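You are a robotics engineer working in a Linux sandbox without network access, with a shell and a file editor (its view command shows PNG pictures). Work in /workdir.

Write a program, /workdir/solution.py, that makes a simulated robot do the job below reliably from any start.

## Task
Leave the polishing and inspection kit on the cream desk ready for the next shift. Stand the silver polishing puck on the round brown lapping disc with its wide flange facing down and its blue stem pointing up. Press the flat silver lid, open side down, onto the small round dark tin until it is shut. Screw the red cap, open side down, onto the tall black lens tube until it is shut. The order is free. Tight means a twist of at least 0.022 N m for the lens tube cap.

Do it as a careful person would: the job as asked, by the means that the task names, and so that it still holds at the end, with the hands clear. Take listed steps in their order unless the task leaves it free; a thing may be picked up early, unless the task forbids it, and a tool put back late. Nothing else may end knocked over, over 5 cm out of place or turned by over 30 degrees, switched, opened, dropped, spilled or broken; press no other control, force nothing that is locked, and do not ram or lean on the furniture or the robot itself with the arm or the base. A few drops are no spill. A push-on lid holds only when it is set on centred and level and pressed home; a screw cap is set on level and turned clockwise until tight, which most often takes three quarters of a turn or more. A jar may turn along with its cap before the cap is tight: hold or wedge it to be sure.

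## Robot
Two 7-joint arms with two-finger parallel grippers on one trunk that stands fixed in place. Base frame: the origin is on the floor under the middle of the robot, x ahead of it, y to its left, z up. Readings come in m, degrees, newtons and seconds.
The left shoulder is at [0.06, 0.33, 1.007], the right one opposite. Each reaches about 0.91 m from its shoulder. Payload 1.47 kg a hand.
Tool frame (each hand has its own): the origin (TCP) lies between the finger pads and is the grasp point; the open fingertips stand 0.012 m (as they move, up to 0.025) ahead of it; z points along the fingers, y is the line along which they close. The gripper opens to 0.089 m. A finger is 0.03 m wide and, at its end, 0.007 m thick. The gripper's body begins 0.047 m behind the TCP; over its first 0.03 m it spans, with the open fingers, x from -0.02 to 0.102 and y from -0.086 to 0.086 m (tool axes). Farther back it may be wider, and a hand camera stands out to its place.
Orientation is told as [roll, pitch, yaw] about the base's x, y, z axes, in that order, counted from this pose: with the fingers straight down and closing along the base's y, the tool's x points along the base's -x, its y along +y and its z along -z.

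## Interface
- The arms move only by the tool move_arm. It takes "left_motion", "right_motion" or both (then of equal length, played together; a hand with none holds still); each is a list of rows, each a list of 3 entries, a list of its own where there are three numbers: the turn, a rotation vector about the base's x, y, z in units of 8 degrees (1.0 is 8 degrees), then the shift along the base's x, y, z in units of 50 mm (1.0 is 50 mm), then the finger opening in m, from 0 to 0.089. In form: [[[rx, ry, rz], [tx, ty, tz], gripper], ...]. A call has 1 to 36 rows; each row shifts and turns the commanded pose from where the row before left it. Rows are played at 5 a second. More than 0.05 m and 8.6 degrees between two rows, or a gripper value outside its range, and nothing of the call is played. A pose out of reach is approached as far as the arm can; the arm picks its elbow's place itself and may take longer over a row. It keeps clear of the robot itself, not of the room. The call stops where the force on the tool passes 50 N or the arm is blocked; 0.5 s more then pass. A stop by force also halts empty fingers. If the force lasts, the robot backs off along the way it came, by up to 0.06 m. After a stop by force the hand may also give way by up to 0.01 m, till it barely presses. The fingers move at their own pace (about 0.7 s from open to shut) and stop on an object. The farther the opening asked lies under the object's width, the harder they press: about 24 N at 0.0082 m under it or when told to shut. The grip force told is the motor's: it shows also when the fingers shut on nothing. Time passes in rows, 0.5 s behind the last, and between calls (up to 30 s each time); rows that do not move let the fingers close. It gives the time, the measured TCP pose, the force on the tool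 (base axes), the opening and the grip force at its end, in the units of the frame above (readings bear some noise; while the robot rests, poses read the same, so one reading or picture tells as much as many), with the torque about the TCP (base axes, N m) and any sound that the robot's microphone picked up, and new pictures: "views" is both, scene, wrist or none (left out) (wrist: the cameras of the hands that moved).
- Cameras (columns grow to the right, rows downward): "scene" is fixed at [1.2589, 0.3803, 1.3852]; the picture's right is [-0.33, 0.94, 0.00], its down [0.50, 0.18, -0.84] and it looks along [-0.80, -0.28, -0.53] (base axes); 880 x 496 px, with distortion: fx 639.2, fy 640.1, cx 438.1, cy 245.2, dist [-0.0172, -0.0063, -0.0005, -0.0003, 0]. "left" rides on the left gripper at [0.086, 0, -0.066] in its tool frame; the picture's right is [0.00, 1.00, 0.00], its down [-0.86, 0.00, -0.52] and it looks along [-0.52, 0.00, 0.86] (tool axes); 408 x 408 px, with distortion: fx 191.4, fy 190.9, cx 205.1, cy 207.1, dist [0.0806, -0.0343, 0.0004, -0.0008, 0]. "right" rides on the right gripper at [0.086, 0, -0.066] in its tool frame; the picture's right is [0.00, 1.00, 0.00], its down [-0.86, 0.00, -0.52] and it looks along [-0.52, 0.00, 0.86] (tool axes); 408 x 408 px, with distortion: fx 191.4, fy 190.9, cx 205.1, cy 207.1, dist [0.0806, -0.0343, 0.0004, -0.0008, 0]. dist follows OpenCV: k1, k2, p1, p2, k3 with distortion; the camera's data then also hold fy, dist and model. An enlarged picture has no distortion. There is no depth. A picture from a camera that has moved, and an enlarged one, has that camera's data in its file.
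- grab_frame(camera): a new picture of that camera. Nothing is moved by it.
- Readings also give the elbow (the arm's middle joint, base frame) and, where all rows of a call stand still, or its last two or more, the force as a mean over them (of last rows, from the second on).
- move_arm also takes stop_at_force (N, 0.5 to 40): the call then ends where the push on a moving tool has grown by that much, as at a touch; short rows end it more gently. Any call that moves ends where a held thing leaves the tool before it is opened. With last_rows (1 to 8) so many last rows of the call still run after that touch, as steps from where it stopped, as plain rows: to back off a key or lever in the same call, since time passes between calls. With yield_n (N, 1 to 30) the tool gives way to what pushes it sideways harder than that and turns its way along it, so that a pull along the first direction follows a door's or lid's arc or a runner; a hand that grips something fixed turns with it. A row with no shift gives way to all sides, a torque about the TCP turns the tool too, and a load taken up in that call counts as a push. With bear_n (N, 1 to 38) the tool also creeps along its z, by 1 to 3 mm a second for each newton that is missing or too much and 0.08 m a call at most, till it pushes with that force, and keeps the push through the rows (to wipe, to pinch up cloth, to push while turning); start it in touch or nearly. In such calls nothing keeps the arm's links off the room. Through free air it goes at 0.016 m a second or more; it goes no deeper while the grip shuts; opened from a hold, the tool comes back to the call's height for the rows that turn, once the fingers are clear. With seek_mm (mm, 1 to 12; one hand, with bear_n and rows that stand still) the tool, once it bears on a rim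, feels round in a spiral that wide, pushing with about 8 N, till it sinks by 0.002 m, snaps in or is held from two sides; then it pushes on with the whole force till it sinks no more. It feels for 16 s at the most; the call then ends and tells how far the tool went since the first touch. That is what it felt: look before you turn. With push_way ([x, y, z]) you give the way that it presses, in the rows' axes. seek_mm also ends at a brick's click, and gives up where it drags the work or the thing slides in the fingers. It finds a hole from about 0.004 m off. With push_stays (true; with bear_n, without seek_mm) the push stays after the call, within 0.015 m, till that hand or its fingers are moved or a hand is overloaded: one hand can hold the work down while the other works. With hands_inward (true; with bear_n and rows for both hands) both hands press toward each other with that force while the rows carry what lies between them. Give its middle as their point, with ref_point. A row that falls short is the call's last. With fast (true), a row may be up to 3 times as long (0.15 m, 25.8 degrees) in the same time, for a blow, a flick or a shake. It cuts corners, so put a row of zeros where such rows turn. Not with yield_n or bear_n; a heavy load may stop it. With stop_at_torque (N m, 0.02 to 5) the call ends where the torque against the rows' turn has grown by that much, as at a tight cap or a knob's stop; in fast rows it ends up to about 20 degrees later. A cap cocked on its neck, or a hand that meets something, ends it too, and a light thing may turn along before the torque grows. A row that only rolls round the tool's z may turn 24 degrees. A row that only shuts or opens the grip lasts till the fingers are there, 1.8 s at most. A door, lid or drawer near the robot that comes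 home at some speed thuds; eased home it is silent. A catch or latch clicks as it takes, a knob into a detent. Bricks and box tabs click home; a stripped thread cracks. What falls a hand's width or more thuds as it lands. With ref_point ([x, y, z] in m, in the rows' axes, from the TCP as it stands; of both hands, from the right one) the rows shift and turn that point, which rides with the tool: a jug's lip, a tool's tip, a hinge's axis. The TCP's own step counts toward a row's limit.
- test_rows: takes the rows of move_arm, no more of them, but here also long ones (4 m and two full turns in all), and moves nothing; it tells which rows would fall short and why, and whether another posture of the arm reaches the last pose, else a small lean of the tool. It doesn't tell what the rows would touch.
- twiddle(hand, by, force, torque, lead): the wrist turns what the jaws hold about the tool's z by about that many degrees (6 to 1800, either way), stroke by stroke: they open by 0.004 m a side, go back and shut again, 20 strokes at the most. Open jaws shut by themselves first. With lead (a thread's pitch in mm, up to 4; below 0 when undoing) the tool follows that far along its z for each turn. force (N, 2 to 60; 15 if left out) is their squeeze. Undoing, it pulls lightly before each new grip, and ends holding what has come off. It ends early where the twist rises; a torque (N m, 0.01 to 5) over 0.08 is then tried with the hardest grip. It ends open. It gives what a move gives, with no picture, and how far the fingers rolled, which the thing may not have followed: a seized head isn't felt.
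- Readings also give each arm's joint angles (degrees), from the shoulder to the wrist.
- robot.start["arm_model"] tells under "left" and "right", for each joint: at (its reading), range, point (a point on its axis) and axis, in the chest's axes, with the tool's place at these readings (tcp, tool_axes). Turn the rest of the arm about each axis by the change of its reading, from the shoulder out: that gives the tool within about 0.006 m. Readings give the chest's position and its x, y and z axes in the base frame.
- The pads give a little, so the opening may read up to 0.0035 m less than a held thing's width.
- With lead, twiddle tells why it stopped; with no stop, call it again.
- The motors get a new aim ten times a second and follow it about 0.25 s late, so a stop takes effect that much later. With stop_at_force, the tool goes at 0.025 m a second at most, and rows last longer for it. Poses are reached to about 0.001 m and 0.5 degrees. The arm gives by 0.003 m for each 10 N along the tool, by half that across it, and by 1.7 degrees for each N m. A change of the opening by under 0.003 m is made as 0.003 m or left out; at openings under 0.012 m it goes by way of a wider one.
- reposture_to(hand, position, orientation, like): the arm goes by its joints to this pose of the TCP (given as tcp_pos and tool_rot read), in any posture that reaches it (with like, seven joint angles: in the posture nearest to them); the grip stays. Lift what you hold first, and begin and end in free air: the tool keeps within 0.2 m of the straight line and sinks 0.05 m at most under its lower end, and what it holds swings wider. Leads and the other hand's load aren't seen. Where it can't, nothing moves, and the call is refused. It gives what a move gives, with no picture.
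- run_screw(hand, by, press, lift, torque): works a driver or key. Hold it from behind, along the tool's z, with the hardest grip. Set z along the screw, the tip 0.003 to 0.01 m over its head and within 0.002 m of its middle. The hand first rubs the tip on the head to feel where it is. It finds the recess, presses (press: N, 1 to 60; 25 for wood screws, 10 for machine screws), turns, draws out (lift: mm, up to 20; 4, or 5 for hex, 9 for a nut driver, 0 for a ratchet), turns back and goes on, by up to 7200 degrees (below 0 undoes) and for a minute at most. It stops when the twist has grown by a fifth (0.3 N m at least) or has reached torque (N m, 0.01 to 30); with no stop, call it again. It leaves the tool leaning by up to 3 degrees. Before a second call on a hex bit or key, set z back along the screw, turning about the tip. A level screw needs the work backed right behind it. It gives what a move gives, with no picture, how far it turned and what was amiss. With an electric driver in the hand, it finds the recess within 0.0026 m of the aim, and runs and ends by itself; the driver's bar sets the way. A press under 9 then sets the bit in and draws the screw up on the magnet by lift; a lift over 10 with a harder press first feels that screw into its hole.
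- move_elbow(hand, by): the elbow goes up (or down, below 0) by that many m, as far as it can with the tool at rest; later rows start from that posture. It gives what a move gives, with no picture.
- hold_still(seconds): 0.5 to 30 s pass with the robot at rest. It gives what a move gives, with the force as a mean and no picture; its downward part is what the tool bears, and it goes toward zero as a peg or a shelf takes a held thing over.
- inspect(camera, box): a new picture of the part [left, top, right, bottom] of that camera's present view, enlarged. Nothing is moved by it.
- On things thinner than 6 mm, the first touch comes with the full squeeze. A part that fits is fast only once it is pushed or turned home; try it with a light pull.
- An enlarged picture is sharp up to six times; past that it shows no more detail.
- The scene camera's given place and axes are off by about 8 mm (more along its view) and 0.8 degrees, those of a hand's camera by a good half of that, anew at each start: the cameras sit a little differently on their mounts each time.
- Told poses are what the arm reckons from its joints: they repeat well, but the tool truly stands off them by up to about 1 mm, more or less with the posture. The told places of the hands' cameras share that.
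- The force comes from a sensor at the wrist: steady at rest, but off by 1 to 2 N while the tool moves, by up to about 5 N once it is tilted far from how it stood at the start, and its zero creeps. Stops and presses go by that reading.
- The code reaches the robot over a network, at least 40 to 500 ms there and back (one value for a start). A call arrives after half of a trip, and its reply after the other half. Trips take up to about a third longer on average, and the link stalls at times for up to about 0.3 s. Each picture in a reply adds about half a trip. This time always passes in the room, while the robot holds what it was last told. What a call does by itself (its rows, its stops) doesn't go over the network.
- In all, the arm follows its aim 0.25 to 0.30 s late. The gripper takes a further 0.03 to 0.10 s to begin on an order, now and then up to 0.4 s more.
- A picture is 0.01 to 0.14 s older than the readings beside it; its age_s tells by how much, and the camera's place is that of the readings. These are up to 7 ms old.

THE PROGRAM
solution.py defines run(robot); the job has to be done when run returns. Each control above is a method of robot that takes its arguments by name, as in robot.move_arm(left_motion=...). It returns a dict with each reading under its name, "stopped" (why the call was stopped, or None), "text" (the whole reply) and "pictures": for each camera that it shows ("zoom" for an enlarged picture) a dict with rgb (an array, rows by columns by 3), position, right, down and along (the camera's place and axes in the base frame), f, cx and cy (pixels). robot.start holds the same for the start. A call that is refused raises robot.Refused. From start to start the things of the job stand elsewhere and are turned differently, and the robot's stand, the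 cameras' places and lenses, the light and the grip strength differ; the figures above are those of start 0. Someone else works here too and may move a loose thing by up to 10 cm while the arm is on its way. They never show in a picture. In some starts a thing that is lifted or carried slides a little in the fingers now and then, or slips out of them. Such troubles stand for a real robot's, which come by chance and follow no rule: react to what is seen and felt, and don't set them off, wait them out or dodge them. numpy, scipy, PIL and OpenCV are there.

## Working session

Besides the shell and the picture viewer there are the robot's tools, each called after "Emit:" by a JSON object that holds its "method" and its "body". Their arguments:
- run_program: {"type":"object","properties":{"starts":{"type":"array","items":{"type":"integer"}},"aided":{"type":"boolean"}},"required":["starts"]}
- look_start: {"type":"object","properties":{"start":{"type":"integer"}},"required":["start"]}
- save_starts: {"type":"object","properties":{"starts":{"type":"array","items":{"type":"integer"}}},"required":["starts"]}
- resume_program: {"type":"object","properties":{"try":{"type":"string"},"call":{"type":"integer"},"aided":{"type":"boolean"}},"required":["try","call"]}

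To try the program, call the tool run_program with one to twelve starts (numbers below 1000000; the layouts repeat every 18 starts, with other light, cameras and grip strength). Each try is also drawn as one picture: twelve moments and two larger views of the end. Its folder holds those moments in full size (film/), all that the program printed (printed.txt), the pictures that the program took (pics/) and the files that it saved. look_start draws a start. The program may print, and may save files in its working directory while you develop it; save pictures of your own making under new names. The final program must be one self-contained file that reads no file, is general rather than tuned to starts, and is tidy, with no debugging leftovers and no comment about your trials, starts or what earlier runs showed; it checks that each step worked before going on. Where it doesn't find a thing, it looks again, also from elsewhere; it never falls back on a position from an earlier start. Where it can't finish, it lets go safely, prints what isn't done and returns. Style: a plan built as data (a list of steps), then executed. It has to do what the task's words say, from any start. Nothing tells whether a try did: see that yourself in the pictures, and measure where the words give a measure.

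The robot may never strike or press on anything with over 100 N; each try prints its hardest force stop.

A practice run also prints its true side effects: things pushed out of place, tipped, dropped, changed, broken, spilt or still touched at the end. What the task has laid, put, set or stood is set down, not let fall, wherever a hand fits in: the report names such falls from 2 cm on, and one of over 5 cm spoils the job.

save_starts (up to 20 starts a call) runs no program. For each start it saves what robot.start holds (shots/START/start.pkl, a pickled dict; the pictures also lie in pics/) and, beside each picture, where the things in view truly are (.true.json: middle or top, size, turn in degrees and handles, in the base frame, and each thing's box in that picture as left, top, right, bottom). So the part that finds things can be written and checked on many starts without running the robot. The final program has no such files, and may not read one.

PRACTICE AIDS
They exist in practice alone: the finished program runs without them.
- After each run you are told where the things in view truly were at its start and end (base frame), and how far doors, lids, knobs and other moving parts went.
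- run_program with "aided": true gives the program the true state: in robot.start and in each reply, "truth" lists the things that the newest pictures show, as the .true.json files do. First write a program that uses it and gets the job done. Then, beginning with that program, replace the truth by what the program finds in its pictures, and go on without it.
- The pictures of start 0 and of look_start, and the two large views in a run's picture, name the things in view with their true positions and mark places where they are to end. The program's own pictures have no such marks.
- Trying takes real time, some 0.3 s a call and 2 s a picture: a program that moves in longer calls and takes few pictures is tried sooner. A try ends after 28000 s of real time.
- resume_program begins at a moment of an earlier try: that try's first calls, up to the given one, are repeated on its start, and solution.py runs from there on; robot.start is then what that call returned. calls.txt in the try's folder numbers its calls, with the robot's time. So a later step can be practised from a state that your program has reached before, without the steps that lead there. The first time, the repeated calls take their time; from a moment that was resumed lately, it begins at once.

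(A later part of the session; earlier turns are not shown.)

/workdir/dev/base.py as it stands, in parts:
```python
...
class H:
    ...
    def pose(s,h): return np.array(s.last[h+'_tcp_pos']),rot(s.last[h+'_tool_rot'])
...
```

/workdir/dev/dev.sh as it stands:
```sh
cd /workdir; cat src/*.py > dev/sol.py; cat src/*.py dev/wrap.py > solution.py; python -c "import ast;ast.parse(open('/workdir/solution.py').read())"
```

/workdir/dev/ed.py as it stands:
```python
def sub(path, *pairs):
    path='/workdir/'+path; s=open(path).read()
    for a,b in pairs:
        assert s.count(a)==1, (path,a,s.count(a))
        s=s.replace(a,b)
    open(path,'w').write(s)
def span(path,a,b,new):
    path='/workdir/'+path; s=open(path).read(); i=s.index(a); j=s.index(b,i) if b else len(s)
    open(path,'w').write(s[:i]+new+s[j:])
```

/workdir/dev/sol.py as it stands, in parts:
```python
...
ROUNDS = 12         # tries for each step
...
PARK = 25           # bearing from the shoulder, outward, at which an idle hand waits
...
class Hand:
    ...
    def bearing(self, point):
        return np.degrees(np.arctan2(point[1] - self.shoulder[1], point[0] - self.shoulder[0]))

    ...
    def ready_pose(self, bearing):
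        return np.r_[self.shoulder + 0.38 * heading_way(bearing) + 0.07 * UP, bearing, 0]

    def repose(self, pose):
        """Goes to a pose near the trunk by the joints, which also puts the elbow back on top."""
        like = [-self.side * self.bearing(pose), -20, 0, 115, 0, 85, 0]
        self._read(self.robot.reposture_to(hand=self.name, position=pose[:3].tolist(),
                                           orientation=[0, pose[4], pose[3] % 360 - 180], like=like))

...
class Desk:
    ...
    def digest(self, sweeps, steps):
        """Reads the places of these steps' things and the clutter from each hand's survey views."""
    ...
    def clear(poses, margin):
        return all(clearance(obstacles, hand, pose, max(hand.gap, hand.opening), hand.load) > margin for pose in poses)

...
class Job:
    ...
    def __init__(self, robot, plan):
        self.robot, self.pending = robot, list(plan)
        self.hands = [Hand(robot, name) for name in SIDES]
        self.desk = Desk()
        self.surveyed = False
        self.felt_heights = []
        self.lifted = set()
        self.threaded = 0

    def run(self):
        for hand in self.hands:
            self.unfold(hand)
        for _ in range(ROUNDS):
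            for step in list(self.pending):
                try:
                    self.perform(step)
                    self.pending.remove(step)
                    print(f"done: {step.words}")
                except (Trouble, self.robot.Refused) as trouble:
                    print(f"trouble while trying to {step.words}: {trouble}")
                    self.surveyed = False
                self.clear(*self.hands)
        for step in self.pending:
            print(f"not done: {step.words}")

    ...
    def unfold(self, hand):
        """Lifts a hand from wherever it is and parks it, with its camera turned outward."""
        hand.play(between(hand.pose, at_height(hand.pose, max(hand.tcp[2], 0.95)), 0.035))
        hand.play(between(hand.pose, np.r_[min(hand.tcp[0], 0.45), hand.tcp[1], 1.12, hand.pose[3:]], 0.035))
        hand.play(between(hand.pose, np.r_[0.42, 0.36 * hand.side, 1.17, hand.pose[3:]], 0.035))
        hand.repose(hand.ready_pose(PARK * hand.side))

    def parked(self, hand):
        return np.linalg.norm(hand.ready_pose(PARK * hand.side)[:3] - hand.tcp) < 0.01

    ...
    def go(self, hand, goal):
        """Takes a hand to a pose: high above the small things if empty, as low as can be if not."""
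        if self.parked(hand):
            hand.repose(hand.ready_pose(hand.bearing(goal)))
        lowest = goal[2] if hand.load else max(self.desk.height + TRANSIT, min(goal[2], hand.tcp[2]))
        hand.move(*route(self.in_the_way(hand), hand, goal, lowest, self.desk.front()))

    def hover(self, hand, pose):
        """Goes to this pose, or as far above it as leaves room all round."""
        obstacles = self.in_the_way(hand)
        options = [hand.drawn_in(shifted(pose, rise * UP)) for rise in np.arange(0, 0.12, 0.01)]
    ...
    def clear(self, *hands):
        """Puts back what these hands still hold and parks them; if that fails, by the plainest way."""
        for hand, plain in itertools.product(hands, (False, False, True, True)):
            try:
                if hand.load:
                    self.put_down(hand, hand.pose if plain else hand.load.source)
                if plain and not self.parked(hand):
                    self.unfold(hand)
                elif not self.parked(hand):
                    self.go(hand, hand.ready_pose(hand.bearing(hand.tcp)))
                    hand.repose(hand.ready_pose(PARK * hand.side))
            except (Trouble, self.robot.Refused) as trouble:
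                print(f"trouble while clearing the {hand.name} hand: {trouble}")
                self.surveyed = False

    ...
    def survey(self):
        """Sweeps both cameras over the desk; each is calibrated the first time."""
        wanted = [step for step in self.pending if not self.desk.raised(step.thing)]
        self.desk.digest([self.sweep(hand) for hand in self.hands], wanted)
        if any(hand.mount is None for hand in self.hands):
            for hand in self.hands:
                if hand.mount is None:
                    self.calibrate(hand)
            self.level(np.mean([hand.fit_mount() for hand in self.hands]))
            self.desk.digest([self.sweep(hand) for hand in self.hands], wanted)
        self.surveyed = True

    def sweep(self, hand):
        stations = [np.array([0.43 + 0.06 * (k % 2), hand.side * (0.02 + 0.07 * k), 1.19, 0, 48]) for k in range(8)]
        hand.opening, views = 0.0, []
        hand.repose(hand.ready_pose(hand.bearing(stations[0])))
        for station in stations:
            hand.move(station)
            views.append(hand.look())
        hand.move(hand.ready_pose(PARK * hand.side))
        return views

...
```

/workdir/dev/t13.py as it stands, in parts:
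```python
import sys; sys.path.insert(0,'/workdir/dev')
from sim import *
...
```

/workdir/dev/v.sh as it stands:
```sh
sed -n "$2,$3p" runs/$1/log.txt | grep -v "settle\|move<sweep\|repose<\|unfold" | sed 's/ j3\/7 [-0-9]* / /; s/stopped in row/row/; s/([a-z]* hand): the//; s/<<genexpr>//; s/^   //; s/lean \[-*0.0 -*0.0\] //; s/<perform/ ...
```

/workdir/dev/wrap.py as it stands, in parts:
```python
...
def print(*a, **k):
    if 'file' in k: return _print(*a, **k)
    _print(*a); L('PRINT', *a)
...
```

Emit:
{"method": "run_program", "body": {"starts": [108,113,124], "aided": true}}

```text
start 108: the program ran to its end; ended at 399 s after 206 calls; force stops 0; side effects: none; picture: runs/034_start108/film.png
truly, at the start (base frame, m): polishing puck middle [0.727, 0.172, 0.771], turned 160.0 degrees; lapping disc middle [0.556, 0.165, 0.752], turned 98.0 degrees; gel tin middle [0.657, 0.057, 0.758], turned -41.0 degrees; extra long lens tube middle [0.599, -0.352, 0.8], turned -142.0 degrees; lens tube cap middle [0.515, -0.35, 0.756], turned -90.0 degrees; gel tin lid middle [0.525, -0.17, 0.752], turned -90.0 degrees; lens case middle [0.6, -0.441, 0.761], turned -90.0 degrees; mounted lens middle [0.6, 0.503, 0.756], turned -90.0 degrees; parts box middle [0.617, -0.562, 0.8], turned -96.0 degrees; stereo microscope power button middle [0.633, 0.433, 0.778], slid to -0.0 (shut 0.0, open 0.002); spare lamp supply current dial middle [0.444, 0.863, 0.848], turned to 0.0 degrees (shut 0.0, open 180.0); microscope head middle [0.762, 0.363, 1.02], slid to 0.0238 (shut 0.0, open 0.024); spare amplifier middle [0.62, 0.89, 1.03], turned -108.0 degrees; parts box middle [0.705, -0.15, 0.775], turned -90.0 degrees
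truly, at the end (base frame, m): polishing puck middle [0.727, 0.172, 0.771], turned 160.0 degrees; lapping disc middle [0.556, 0.165, 0.752], turned 98.0 degrees; gel tin middle [0.657, 0.057, 0.758], turned -41.0 degrees; extra long lens tube middle [0.599, -0.351, 0.8], turned -141.0 degrees; lens tube cap middle [0.599, -0.351, 0.858], turned 46.0 degrees; parts box middle [0.617, -0.562, 0.8], turned -96.0 degrees; lens case middle [0.6, -0.441, 0.761], turned -90.0 degrees; mounted lens middle [0.6, 0.503, 0.756], turned -90.0 degrees; microscope head middle [0.762, 0.363, 1.02], slid to 0.0238 (shut 0.0, open 0.024); microscope zoom knob middle [0.786, 0.41, 1.01], turned to 0.0 degrees (shut 0.0, open 120.0)
truly, parts that move: stereo microscope power button slides from 0 (shut) to 2 (open) mm: -0 at the start, -0 to -0 on the way, -0 at the end; spare lamp supply current dial turns from 0 (shut) to 180 (open) degrees: 0 at the start, 0 to 0 on the way, 0 at the end; microscope head slides from 0 (shut) to 24 (open) mm: 23.8 at the start, 23.8 to 23.8 on the way, 23.8 at the end; microscope zoom knob turns from 0 (shut) to 120 (open) degrees: 0 at the start, 0 to 0 on the way, 0 at the end; microscope focus knob turns from 0 (shut) to 300 (open) degrees: 297.5 at the start, 297.5 to 297.5 on the way, 297.5 at the end
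done: press the lid onto the tin
done: screw the cap onto the lens tube
done: stand the puck on the lapping disc

start 113: the program ran to its end; ended at 326 s after 182 calls; force stops 0; side effects: none; picture: runs/034_start113/film.png
truly, at the start (base frame, m): polishing puck middle [0.699, 0.179, 0.771], turned 76.0 degrees; lapping disc middle [0.569, 0.187, 0.752], turned 92.0 degrees; gel tin middle [0.562, 0.07, 0.758], turned -73.0 degrees; extra long lens tube middle [0.57, -0.186, 0.8], turned -76.0 degrees; spare lamp supply current dial middle [0.444, 0.863, 0.848], turned to 0.0 degrees (shut 0.0, open 180.0); spare amplifier middle [0.62, 0.89, 1.03], turned -108.0 degrees; mounted lens middle [0.6, 0.503, 0.756], turned -90.0 degrees; spare lamp supply middle [0.62, 0.89, 0.85], turned -108.0 degrees; lens tube cap middle [0.57, -0.251, 0.756], turned -90.0 degrees; stereo microscope power button middle [0.633, 0.433, 0.778], slid to -0.0 (shut 0.0, open 0.002); gel tin lid middle [0.58, -0.071, 0.752], turned -90.0 degrees; lens case middle [0.655, -0.342, 0.761], turned -90.0 degrees; microscope zoom knob middle [0.786, 0.41, 1.01], turned to 0.0 degrees (shut 0.0, open 120.0); microscope head middle [0.762, 0.363, 1.02], slid to 0.0238 (shut 0.0, open 0.024); parts box middle [0.672, -0.463, 0.8], turned -96.0 degrees
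truly, at the end (base frame, m): polishing puck middle [0.699, 0.179, 0.771], turned 76.0 degrees; lapping disc middle [0.569, 0.187, 0.752], turned 92.0 degrees; gel tin middle [0.562, 0.07, 0.758], turned -73.0 degrees; extra long lens tube middle [0.57, -0.187, 0.8], turned -75.0 degrees; mounted lens middle [0.6, 0.503, 0.756], turned -90.0 degrees; microscope head middle [0.762, 0.363, 1.02], slid to 0.0238 (shut 0.0, open 0.024); parts box middle [0.672, -0.463, 0.8], turned -96.0 degrees; microscope zoom knob middle [0.786, 0.41, 1.01], turned to 0.0 degrees (shut 0.0, open 120.0); lens tube cap middle [0.57, -0.187, 0.858], turned 13.0 degrees; lens case middle [0.655, -0.342, 0.761], turned -90.0 degrees
truly, parts that move: spare lamp supply current dial turns from 0 (shut) to 180 (open) degrees: 0 at the start, 0 to 0 on the way, 0 at the end; stereo microscope power button slides from 0 (shut) to 2 (open) mm: -0 at the start, -0 to -0 on the way, -0 at the end; microscope zoom knob turns from 0 (shut) to 120 (open) degrees: 0 at the start, 0 to 0 on the way, 0 at the end; microscope head slides from 0 (shut) to 24 (open) mm: 23.8 at the start, 23.8 to 23.8 on the way, 23.8 at the end
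done: press the lid onto the tin
trouble while trying to screw the cap onto the lens tube: the cap slipped out of the fingers
done: stand the puck on the lapping disc
done: screw the cap onto the lens tube

start 124: the program ran to its end; ended at 369 s after 197 calls; force stops 0; side effects: none; picture: runs/034_start124/film.png
truly, at the start (base frame, m): polishing puck middle [0.753, 0.151, 0.771], turned -35.0 degrees; lapping disc middle [0.635, 0.129, 0.752], turned -5.0 degrees; gel tin middle [0.627, -0.006, 0.758], turned 171.0 degrees; extra long lens tube middle [0.544, -0.163, 0.8], turned -109.0 degrees; lens tube cap middle [0.57, -0.28, 0.756], turned -90.0 degrees; gel tin lid middle [0.58, -0.1, 0.752], turned -90.0 degrees; microscope head middle [0.762, 0.363, 1.02], slid to 0.0238 (shut 0.0, open 0.024); lens case middle [0.655, -0.371, 0.761], turned -90.0 degrees; parts box middle [0.76, -0.08, 0.775], turned -90.0 degrees; stereo microscope power button middle [0.633, 0.433, 0.778], slid to -0.0 (shut 0.0, open 0.002); stereo microscope middle [0.766, 0.363, 0.916], turned -90.0 degrees
truly, at the end (base frame, m): polishing puck middle [0.753, 0.151, 0.771], turned -35.0 degrees; lapping disc middle [0.635, 0.129, 0.752], turned -5.0 degrees; gel tin middle [0.627, -0.006, 0.758], turned 171.0 degrees; extra long lens tube middle [0.543, -0.163, 0.8], turned -108.0 degrees; mounted lens middle [0.6, 0.503, 0.756], turned -90.0 degrees; microscope head middle [0.762, 0.363, 1.02], slid to 0.0238 (shut 0.0, open 0.024); parts box middle [0.672, -0.492, 0.8], turned -96.0 degrees; microscope zoom knob middle [0.786, 0.41, 1.01], turned to 0.0 degrees (shut 0.0, open 120.0); lens tube cap middle [0.543, -0.163, 0.858],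 turned -71.0 degrees; lens case middle [0.655, -0.371, 0.761], turned -90.0 degrees
truly, parts that move: microscope head slides from 0 (shut) to 24 (open) mm: 23.8 at the start, 23.8 to 23.8 on the way, 23.8 at the end; stereo microscope power button slides from 0 (shut) to 2 (open) mm: -0 at the start, -0 to -0 on the way, -0 at the end; microscope zoom knob turns from 0 (shut) to 120 (open) degrees: 0 at the start, 0 to 0 on the way, 0 at the end; microscope focus knob turns from 0 (shut) to 300 (open) degrees: 297.5 at the start, 297.5 to 297.5 on the way, 297.5 at the end
done: press the lid onto the tin
done: screw the cap onto the lens tube
done: stand the puck on the lapping disc
```

```bash
cd /workdir; n=$(grep -n "PRINT spot" runs/034_start108/log.txt | head -1 | cut -d: -f1); sh dev/v.sh 034_start108 $n $((n+48)) 125 | grep -v REMOUNT | sed 's/ F \[[^]]*\] Tz [-0-9.]*//; s/^[0-9]* [0-9]*s r //'; for s in 108 113 124; do grep "PRINT\|TRUTH" runs/034_start$s/log.txt | sed 's/.*TRUTH \([a-z]*\) \[[^]]*\]/\1/; s/PRINT //' | cut -c1-50 | tr '\n' '|'; echo; done
```

```text
PRINT spot [0 70 0] 60 1s
ROUTE cap +20 via (0)
HELD cap [-0.4 -0.3 0.1] tilt 0
move<go<put_down 36 [513.7 -280.8 807.6] [0.2 0.0 -113.9] g 34.7 -51 
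move<go<put_down 1 [514.0 -281.1 797.3] [0.2 0.0 -114.0] g 34.7 -50 
touch_down<put_down<turn_over 36 3 [513.6 -281.5 776.5] [0.2 0.0 -114.0] g 34.7 -48 row 
grip<release<put_down 2 [513.6 -281.5 776.5] [0.2 0.0 -114.0] g 47.7 0.0 -48 
move<turn_over 10 [509.5 -290.9 795.5] [-0.1 61.9 -113.5] g 47.7 -135 
move<touch_down<turn_over 3 5 [509.2 -292.9 781.7] [-0.2 61.9 -114.0] g 47.7 -136 
touch_down<turn_over 19 3 [509.4 -293.1 773.8] [-0.1 61.9 -114.0] g 47.7 -137 row 15: fo
move<turn_over 1 [509.1 -292.9 775.8] [-0.2 61.9 -114.0] g 47.7 -137 
grip<clasp<turn_over 2 [508.5 -292.7 775.6] [-0.1 61.9 -114.2] g 34.7 28.1 -137 
HELD cap [4.2 0.1 -6.3] tilt 89
move<turn_over 14 [522.6 -263.6 800.3] [0.2 -28.2 -113.9] g 34.4 -28 
move<touch_down<turn_over 3 5 [521.2 -261.9 788.2] [0.0 -28.0 -113.8] g 34.4 -27 
touch_down<turn_over 22 3 [522.7 -262.2 781.1] [-0.1 -28.0 -113.8] g 34.4 -27 row 14: for
grip<release<turn_over 2 [522.7 -262.2 781.1] [-0.1 -28.0 -113.8] g 47.7 0.1 -27 
move<turn_over 14 [507.2 -297.4 797.9] [0.6 62.4 -113.5] g 47.7 -142 
move<touch_down<turn_over 3 5 [506.1 -298.1 782.7] [0.3 61.9 -113.1] g 47.7 -143 
touch_down<turn_over 20 3 [506.9 -297.3 773.7] [-0.5 62.4 -113.9] g 47.7 -144 row 17: for
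move<turn_over 1 [506.9 -297.4 775.6] [0.6 62.3 -113.5] g 47.7 -145 
grip<clasp<turn_over 2 [506.7 -297.3 775.7] [0.5 62.3 -113.5] g 34.4 27.8 -145 
HELD cap [17.4 0.0 -5.6] tilt 179
move<turn_over 15 [517.4 -273.5 800.4] [0.0 -28.2 -114.1] g 34.4 -29 
move<touch_down<turn_over 3 5 [517.3 -272.3 787.2] [-0.1 -28.1 -114.0] g 34.4 -28 
touch_down<turn_over 22 3 [517.9 -272.4 778.8] [-0.1 -28.1 -113.5] g 34.4 -28 row 15: for
TRUTH cap [0.515, -0.28, 0.762] [0.515, -0.279, 0.756] tilt 180
grip<release<turn_over 2 [517.9 -272.4 778.8] [-0.1 -28.1 -113.4] g 47.7 0.0 -28 
GRIP cap right [6.1 0.0] bearing 6 room 34.1 0.8s
grip<_p 2 [518.0 -272.4 778.8] [-0.1 -28.1 -113.4] g 47.7 0.1 -28 
move<go<hover 16 [513.5 -281.5 836.6] [-0.1 -0.1 -173.9] g 47.7 2 
FIT 14 cap [514.07 -278.89 751.52] d [0.2 2.3 1.3] sup 0.99 true [0.515, -0.279] 0.75 180
PRINT hollow True
move<take 1 [513.1 -278.7 836.4] [0.2 0.3 -174.0] g 47.7 3 
move<touch_down<take 12 5 [514.9 -278.7 779.6] [0.0 0.0 -174.0] g 47.7 6 
touch_down<take 20 3 [513.9 -278.2 773.1] [0.0 0.0 -174.0] g 47.7 6 row 13: force changed 
done: press the lid onto the tin|hollow False|spot [0 70 0] 60 1s|cap [0.515, -0.279, 0.756] tilt 180|hollow True|spot [9 5 0] 60 0s|cap [0.522, -0.272, 0.756] tilt 0|hollow False|hollow False|done: screw the cap onto the lens tube|done: stand the puck on the lapping disc|
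done: press the lid onto the tin|hollow False|spot [0 -40 0] 0 0s|trouble while trying to screw the cap onto the len|done: stand the puck on the lapping disc|hollow False|hollow False|done: screw the cap onto the lens tube|
done: press the lid onto the tin|hollow False|spot [10 0 0] 0 0s|cap [0.579, -0.28, 0.756] tilt 180|hollow True|spot [10 0 0] 0 0s|cap [0.589, -0.281, 0.756] tilt 0|hollow False|hollow False|done: screw the cap onto the lens tube|done: stand the puck on the lapping disc|
```

Emit:
{"method": "run_program", "body": {"starts": [110,112,118,125,131], "aided": true}}

```text
start 110: the program ran to its end; ended at 459 s after 205 calls; force stops 0; side effects: none; picture: runs/035_start110/film.png
truly, at the start (base frame, m): polishing puck middle [0.849, -0.042, 0.771], turned -38.0 degrees; lapping disc middle [0.702, 0.092, 0.752], turned 6.0 degrees; gel tin middle [0.652, -0.096, 0.758], turned 34.0 degrees; extra long lens tube middle [0.598, -0.381, 0.8], turned 85.0 degrees; gel tin lid middle [0.701, -0.22, 0.752], turned -90.0 degrees; microscope head middle [0.812, 0.313, 1.02], slid to 0.0238 (shut 0.0, open 0.024)
truly, at the end (base frame, m): polishing puck middle [0.849, -0.042, 0.771], turned -38.0 degrees; lapping disc middle [0.702, 0.092, 0.752], turned 6.0 degrees; gel tin middle [0.652, -0.096, 0.758], turned 34.0 degrees; extra long lens tube middle [0.598, -0.383, 0.8], turned 86.0 degrees; lens tube cap middle [0.598, -0.383, 0.858], turned -129.0 degrees; spare lamp supply current dial middle [0.494, 0.813, 0.848], turned to 0.0 degrees (shut 0.0, open 180.0); mounted lens middle [0.65, 0.453, 0.756], turned -90.0 degrees; spare amplifier middle [0.67, 0.84, 1.03], turned -108.0 degrees; microscope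 head middle [0.812, 0.313, 1.02], slid to 0.0238 (shut 0.0, open 0.024)
truly, parts that move: microscope head slides from 0 (shut) to 24 (open) mm: 23.8 at the start, 23.8 to 23.8 on the way, 23.8 at the end; stereo microscope power button slides from 0 (shut) to 2 (open) mm: -0 at the start, -0 to -0 on the way, -0 at the end; microscope zoom knob turns from 0 (shut) to 120 (open) degrees: 0 at the start, 0 to 0 on the way, 0 at the end; spare lamp supply current dial turns from 0 (shut) to 180 (open) degrees: 0 at the start, 0 to 0 on the way, 0 at the end
done: press the lid onto the tin
done: screw the cap onto the lens tube
done: stand the puck on the lapping disc

start 112: the program ran to its end; ended at 426 s after 200 calls; force stops 0; side effects: none; picture: runs/035_start112/film.png
truly, at the start (base frame, m): polishing puck middle [0.717, 0.125, 0.771], turned -87.0 degrees; lapping disc middle [0.589, 0.081, 0.752], turned -34.0 degrees; gel tin middle [0.64, -0.051, 0.758], turned -68.0 degrees; extra long lens tube middle [0.693, -0.203, 0.8], turned -117.0 degrees; lens tube cap middle [0.57, -0.235, 0.756], turned -90.0 degrees; gel tin lid middle [0.58, -0.055, 0.752], turned -90.0 degrees; spare lamp supply current dial middle [0.444, 0.863, 0.848], turned to 0.0 degrees (shut 0.0, open 180.0); mounted lens middle [0.6, 0.503, 0.756], turned -90.0 degrees; lens case middle [0.655, -0.326, 0.761], turned -90.0 degrees; spare amplifier middle [0.62, 0.89, 1.03], turned -108.0 degrees; stereo microscope power button middle [0.633, 0.433, 0.778], slid to -0.0 (shut 0.0, open 0.002); microscope head middle [0.762, 0.363, 1.02], slid to 0.0238 (shut 0.0, open 0.024); microscope zoom knob middle [0.786, 0.41, 1.01], turned to 0.0 degrees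 (shut 0.0, open 120.0); parts box middle [0.672, -0.447, 0.8], turned -96.0 degrees
truly, at the end (base frame, m): polishing puck middle [0.717, 0.125, 0.771], turned -87.0 degrees; lapping disc middle [0.589, 0.081, 0.752], turned -34.0 degrees; gel tin middle [0.64, -0.051, 0.758], turned -68.0 degrees; extra long lens tube middle [0.693, -0.204, 0.8], turned -119.0 degrees; mounted lens middle [0.6, 0.503, 0.756], turned -90.0 degrees; microscope head middle [0.762, 0.363, 1.02], slid to 0.0238 (shut 0.0, open 0.024); parts box middle [0.672, -0.447, 0.8], turned -96.0 degrees; microscope zoom knob middle [0.786, 0.41, 1.01], turned to 0.0 degrees (shut 0.0, open 120.0); lens case middle [0.655, -0.326, 0.761], turned -90.0 degrees
truly, parts that move: spare lamp supply current dial turns from 0 (shut) to 180 (open) degrees: 0 at the start, 0 to 0 on the way, 0 at the end; stereo microscope power button slides from 0 (shut) to 2 (open) mm: -0 at the start, -0 to -0 on the way, -0 at the end; microscope head slides from 0 (shut) to 24 (open) mm: 23.8 at the start, 23.8 to 23.8 on the way, 23.8 at the end; microscope zoom knob turns from 0 (shut) to 120 (open) degrees: 0 at the start, 0 to 0 on the way, 0 at the end; microscope focus knob turns from 0 (shut) to 300 (open) degrees: 297.5 at the start, 297.5 to 297.5 on the way, 297.5 at the end
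done: press the lid onto the tin
done: screw the cap onto the lens tube
done: stand the puck on the lapping disc

start 118: the program ran to its end; ended at 376 s after 211 calls; force stops 0; side effects: none; picture: runs/035_start118/film.png
truly, at the start (base frame, m): polishing puck middle [0.748, 0.187, 0.771], turned -175.0 degrees; lapping disc middle [0.593, 0.055, 0.752], turned 15.0 degrees; gel tin middle [0.713, -0.176, 0.758], turned 174.0 degrees; extra long lens tube middle [0.563, -0.401, 0.8], turned 78.0 degrees; gel tin lid middle [0.651, -0.17, 0.752], turned -90.0 degrees; lens tube cap middle [0.641, -0.35, 0.756], turned -90.0 degrees
truly, at the end (base frame, m): polishing puck middle [0.748, 0.187, 0.771], turned -175.0 degrees; lapping disc middle [0.593, 0.055, 0.752], turned 15.0 degrees; gel tin middle [0.713, -0.176, 0.758], turned 174.0 degrees; extra long lens tube middle [0.563, -0.4, 0.8], turned 80.0 degrees; lens tube cap middle [0.563, -0.4, 0.858], turned -94.0 degrees; mounted lens middle [0.6, 0.503, 0.756], turned -90.0 degrees; microscope head middle [0.762, 0.363, 1.02], slid to 0.0238 (shut 0.0, open 0.024); microscope zoom knob middle [0.786, 0.41, 1.01], turned to 0.0 degrees (shut 0.0, open 120.0); parts box middle [0.743, -0.562, 0.8], turned -96.0 degrees
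truly, parts that move: microscope head slides from 0 (shut) to 24 (open) mm: 23.8 at the start, 23.8 to 23.8 on the way, 23.8 at the end; stereo microscope power button slides from 0 (shut) to 2 (open) mm: -0 at the start, -0 to -0 on the way, -0 at the end; microscope zoom knob turns from 0 (shut) to 120 (open) degrees: 0 at the start, 0 to 0 on the way, 0 at the end
done: press the lid onto the tin
done: screw the cap onto the lens tube
done: stand the puck on the lapping disc

start 125: the program ran to its end; ended at 395 s after 206 calls; force stops 0; side effects: none; picture: runs/035_start125/film.png
truly, at the start (base frame, m): polishing puck middle [0.695, -0.083, 0.771], turned -91.0 degrees; lapping disc middle [0.683, 0.131, 0.752], turned 159.0 degrees; gel tin middle [0.589, -0.107, 0.758], turned 88.0 degrees; extra long lens tube middle [0.673, -0.45, 0.8], turned -7.0 degrees; mounted lens middle [0.6, 0.503, 0.756], turned -90.0 degrees; stereo microscope power button middle [0.633, 0.433, 0.778], slid to -0.0 (shut 0.0, open 0.002); microscope zoom knob middle [0.786, 0.41, 1.01], turned to 0.0 degrees (shut 0.0, open 120.0); microscope head middle [0.762, 0.363, 1.02], slid to 0.0238 (shut 0.0, open 0.024); spare amplifier middle [0.62, 0.89, 1.03], turned -108.0 degrees; stereo microscope middle [0.766, 0.363, 0.916], turned -90.0 degrees; lens tube cap middle [0.67, -0.35, 0.756], turned -90.0 degrees; spare lamp supply middle [0.62, 0.89, 0.85], turned -108.0 degrees; lens case middle [0.755, -0.441, 0.761], turned -90.0 degrees; parts box middle [0.772, -0.562, 0.8], turned -96.0 degrees
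truly, at the end (base frame, m): polishing puck middle [0.695, -0.083, 0.771], turned -91.0 degrees; lapping disc middle [0.683, 0.131, 0.752], turned 159.0 degrees; gel tin middle [0.589, -0.107, 0.758], turned 88.0 degrees; extra long lens tube middle [0.674, -0.452, 0.8], turned -7.0 degrees; lens tube cap middle [0.674, -0.452, 0.858], turned 59.0 degrees; mounted lens middle [0.6, 0.503, 0.756], turned -90.0 degrees; microscope head middle [0.762, 0.363, 1.02], slid to 0.0238 (shut 0.0, open 0.024); microscope zoom knob middle [0.786, 0.41, 1.01], turned to 0.0 degrees (shut 0.0, open 120.0)
truly, parts that move: stereo microscope power button slides from 0 (shut) to 2 (open) mm: -0 at the start, -0 to -0 on the way, -0 at the end; microscope zoom knob turns from 0 (shut) to 120 (open) degrees: 0 at the start, 0 to 0 on the way, 0 at the end; microscope head slides from 0 (shut) to 24 (open) mm: 23.8 at the start, 23.8 to 23.8 on the way, 23.8 at the end
done: press the lid onto the tin
done: screw the cap onto the lens tube
done: stand the puck on the lapping disc

start 131: the program ran to its end; ended at 382 s after 201 calls; force stops 0; side effects: none; picture: runs/035_start131/film.png
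truly, at the start (base frame, m): polishing puck middle [0.699, 0.179, 0.771], turned 76.0 degrees; lapping disc middle [0.569, 0.187, 0.752], turned 92.0 degrees; gel tin middle [0.562, 0.07, 0.758], turned -73.0 degrees; extra long lens tube middle [0.57, -0.186, 0.8], turned -76.0 degrees; spare lamp supply current dial middle [0.444, 0.863, 0.848], turned to 0.0 degrees (shut 0.0, open 180.0); spare amplifier middle [0.62, 0.89, 1.03], turned -108.0 degrees; spare lamp supply middle [0.62, 0.89, 0.85], turned -108.0 degrees; mounted lens middle [0.6, 0.503, 0.756], turned -90.0 degrees; lens tube cap middle [0.57, -0.251, 0.756], turned -90.0 degrees; stereo microscope power button middle [0.633, 0.433, 0.778], slid to -0.0 (shut 0.0, open 0.002); gel tin lid middle [0.58, -0.071, 0.752], turned -90.0 degrees; microscope zoom knob middle [0.786, 0.41, 1.01], turned to 0.0 degrees (shut 0.0, open 120.0); microscope head middle [0.762, 0.363, 1.02], slid to 0.0238 (shut 0.0, open 0.024); lens case middle [0.655, -0.342, 0.761], turned -90.0 degrees
truly, at the end (base frame, m): polishing puck middle [0.699, 0.179, 0.771], turned 76.0 degrees; lapping disc middle [0.569, 0.187, 0.752], turned 92.0 degrees; gel tin middle [0.562, 0.07, 0.758], turned -73.0 degrees; extra long lens tube middle [0.57, -0.186, 0.8], turned -74.0 degrees; mounted lens middle [0.6, 0.503, 0.756], turned -90.0 degrees; microscope head middle [0.762, 0.363, 1.02], slid to 0.0238 (shut 0.0, open 0.024); parts box middle [0.672, -0.463, 0.8], turned -96.0 degrees; microscope zoom knob middle [0.786, 0.41, 1.01], turned to 0.0 degrees (shut 0.0, open 120.0); lens tube cap middle [0.57, -0.186, 0.858], turned -37.0 degrees; lens case middle [0.655, -0.342, 0.761], turned -90.0 degrees
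truly, parts that move: spare lamp supply current dial turns from 0 (shut) to 180 (open) degrees: 0 at the start, 0 to 0 on the way, 0 at the end; stereo microscope power button slides from 0 (shut) to 2 (open) mm: -0 at the start, -0 to -0 on the way, -0 at the end; microscope zoom knob turns from 0 (shut) to 120 (open) degrees: 0 at the start, 0 to 0 on the way, 0 at the end; microscope head slides from 0 (shut) to 24 (open) mm: 23.8 at the start, 23.8 to 23.8 on the way, 23.8 at the end; microscope focus knob turns from 0 (shut) to 300 (open) degrees: 297.5 at the start, 297.5 to 297.5 on the way, 297.5 at the end
done: press the lid onto the tin
done: screw the cap onto the lens tube
done: stand the puck on the lapping disc
```

```bash
cd /workdir; grep -B3 "slipped" runs/034_start113/log.txt | cut -c1-200; for r in runs/035_*; do grep "PRINT\|TRUTH" $r/log.txt | grep -v "done: [ps][rt]" | sed 's/.*TRUTH \([a-z]*\) \[[^]]*\]/\1/; s/PRINT //; s/trouble while.*: /T: /' | cut -c1-50 | tr '\n' '|'; echo; done
```

```text
   ROUTE cap +0 via (0)
   HELD cap [21.4 3.5 -21.7] tilt 0
120 218s r move<go<put_down 13 [564.5 -292.3 799.4] [0.1 -5.9 -175.6] F [-0.3 0.0 0.2] Tz 0.0 g 0.0 j3/7 10 4 row 13: held thing left tool
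PRINT trouble while trying to screw the cap onto the lens tube: the cap slipped out of the fingers
hollow False|spot [10 0 0] -80 0s|cap [0.699, -0.402, 0.756] tilt 180|hollow True|spot [10 0 0] -80 0s|cap [0.704, -0.402, 0.756] tilt 0|hollow False|hollow False|done: screw the cap onto the lens tube|
hollow False|spot [10 0 0] -100 0s|cap [0.576, -0.236, 0.768] tilt 90|cap [0.58, -0.236, 0.768] tilt 90|cap [0.58, -0.238, 0.756] tilt 180|hollow True|spot [9 5 0] -100 0s|cap [0.59, -0.236, 0.756] tilt 0|hollow False|hollow False|done: screw the cap onto the lens tube|
hollow False|spot [0 70 0] -40 1s|cap [0.644, -0.28, 0.756] tilt 180|hollow True|spot [10 0 0] -40 0s|cap [0.656, -0.281, 0.756] tilt 0|hollow False|hollow False|done: screw the cap onto the lens tube|
hollow False|spot [0 100 0] -60 1s|cap [0.676, -0.247, 0.767] tilt 90|cap [0.668, -0.253, 0.768] tilt 90|cap [0.671, -0.252, 0.756] tilt 180|hollow True|spot [9 5 0] 60 0s|cap [0.685, -0.248, 0.756] tilt 0|hollow False|hollow False|done: screw the cap onto the lens tube|
hollow False|spot [0 -40 0] 0 0s|cap [0.572, -0.291, 0.756] tilt 180|hollow True|spot [10 0 0] -20 0s|cap [0.583, -0.291, 0.768] tilt 90|cap [0.585, -0.292, 0.756] tilt 0|hollow False|hollow False|done: screw the cap onto the lens tube|
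```

```bash
cd /workdir; python - <<'E'
import sys; sys.path.insert(0,'/workdir/dev')
from ed import *
sub('src/60_job.py',
('''        self.surveyed = False
        self.felt_heights = []
        self.lifted = set()
        self.threaded = 0

    def run(self):
        for hand in self.hands:
            self.unfold(hand)
        for _ in range(ROUNDS):''','''        self.faults = (Trouble, robot.Refused, ValueError, cv2.error)
        self.surveys = itertools.count()
        self.surveyed = False
        self.felt_heights = []
        self.lifted = set()
        self.threaded = 0

    def run(self):
        """Goes through the pending steps in rounds; a step that meets trouble waits for the next."""
        self.clear(*self.hands)
        for _ in range(ROUNDS):'''),
('''                except (Trouble, self.robot.Refused) as trouble:
                    print(f"trouble while trying''','''                except self.faults as trouble:
                    print(f"trouble while trying'''),
('''                if plain and not self.parked(hand):
                    self.unfold(hand)
                elif not self.parked(hand):
                    self.go(hand, hand.ready_pose(hand.bearing(hand.tcp)))
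                    hand.repose(hand.ready_pose(PARK * hand.side))
            except (Trouble, self.robot.Refused) as trouble:''','''                if self.parked(hand):
                    continue
                if plain or self.desk.height is None:
                    self.unfold(hand)
                else:
                    self.go(hand, hand.ready_pose(hand.bearing(hand.tcp)))
                hand.repose(hand.ready_pose(PARK * hand.side))
            except self.faults as trouble:'''),
('''        """Lifts a hand from wherever it is and parks it, with its camera turned outward."""''',
 '''        """Lifts a hand from wherever it is and draws it back to the trunk, without a map."""'''),
('''0.36 * hand.side, 1.17, hand.pose[3:]], 0.035))
        hand.repose(hand.ready_pose(PARK * hand.side))
''','''0.36 * hand.side, 1.17, hand.pose[3:]], 0.035))
'''),
('''        self.robot, self.pending = robot, list(plan)
''','''        self.pending = list(plan)
'''),
('''        self.desk.digest([self.sweep(hand) for hand in self.hands], wanted)
        if any''','''        number = next(self.surveys)
        self.desk.digest([self.sweep(hand, number) for hand in self.hands], wanted)
        if any'''),
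('''            self.desk.digest([self.sweep(hand) for hand in self.hands], wanted)''','''            self.desk.digest([self.sweep(hand, number) for hand in self.hands], wanted)'''),
('''    def sweep(self, hand):
        stations = [np.array([0.43 + 0.06 * (k % 2), hand.side * (0.02 + 0.07 * k), 1.19, 0, 48]) for k in range(8)]
''','''    def sweep(self, hand, number):
        """Views from a zigzag of stations, which lie elsewhere from one survey to the next."""
        stations = [np.array([0.43 + 0.06 * ((k + number) % 2), hand.side * (0.02 + 0.07 * k),
                              1.19 + 0.02 * (number % 3), 0, 48]) for k in range(8)]
'''))
E
sh dev/dev.sh; awk 'length>120{print FILENAME": "FNR}' src/*.py; python -m pyflakes dev/sol.py 2>&1 | head; python -m pycodestyle --max-line-length=120 dev/sol.py 2>&1 | head -3; grep -n "self.robot" src/60_job.py; wc -l dev/sol.py; grep -h "bear<press" runs/02[04]_*/log.txt runs/033_*/log.txt | grep snap | awk '{print $6}' | sort | uniq -c
```

```text
python3.13: No module named pyflakes
python3.13: No module named pycodestyle
1206 dev/sol.py
     19 18
     16 25
      1 32
```

```bash
cd /workdir && ls && ls src dev && cat dev/build.sh && wc -l src/* solution.py
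```

```text
dev
old
pics
runs
shots
solution.py
src
start0
dev:
__pycache__
base.py
build.sh
bundle.py
cal2.pkl
clouds
clouds.py
collect.py
dev.sh
dims.py
ed.py
fault1.py
fault2.py
fault3.py
hough.py
kin.py
land.py
land2.py
last.sh
lg.sh
lowfit.py
mont.py
o.png
sim.py
sm.sh
sol.py
sol_old.py
stereo.py
t1.py
t10.py
t11.py
t12.py
t13.py
t2.py
t3.py
t5.py
t6.py
t7.py
t8.py
t9.py
tf.py
tfit.py
tfit2.py
truth.py
tsurvey.py
v.sh
wrap.py
x_land.py

src:
10_head.py
20_view.py
30_fit.py
40_hand.py
50_room.py
60_job.py
cd /workdir; cat src/*.py > ${1:-dev/sol.py}
   211 src/10_head.py
   188 src/20_view.py
   110 src/30_fit.py
   179 src/40_hand.py
   174 src/50_room.py
   344 src/60_job.py
  1284 solution.py
  2490 total
```

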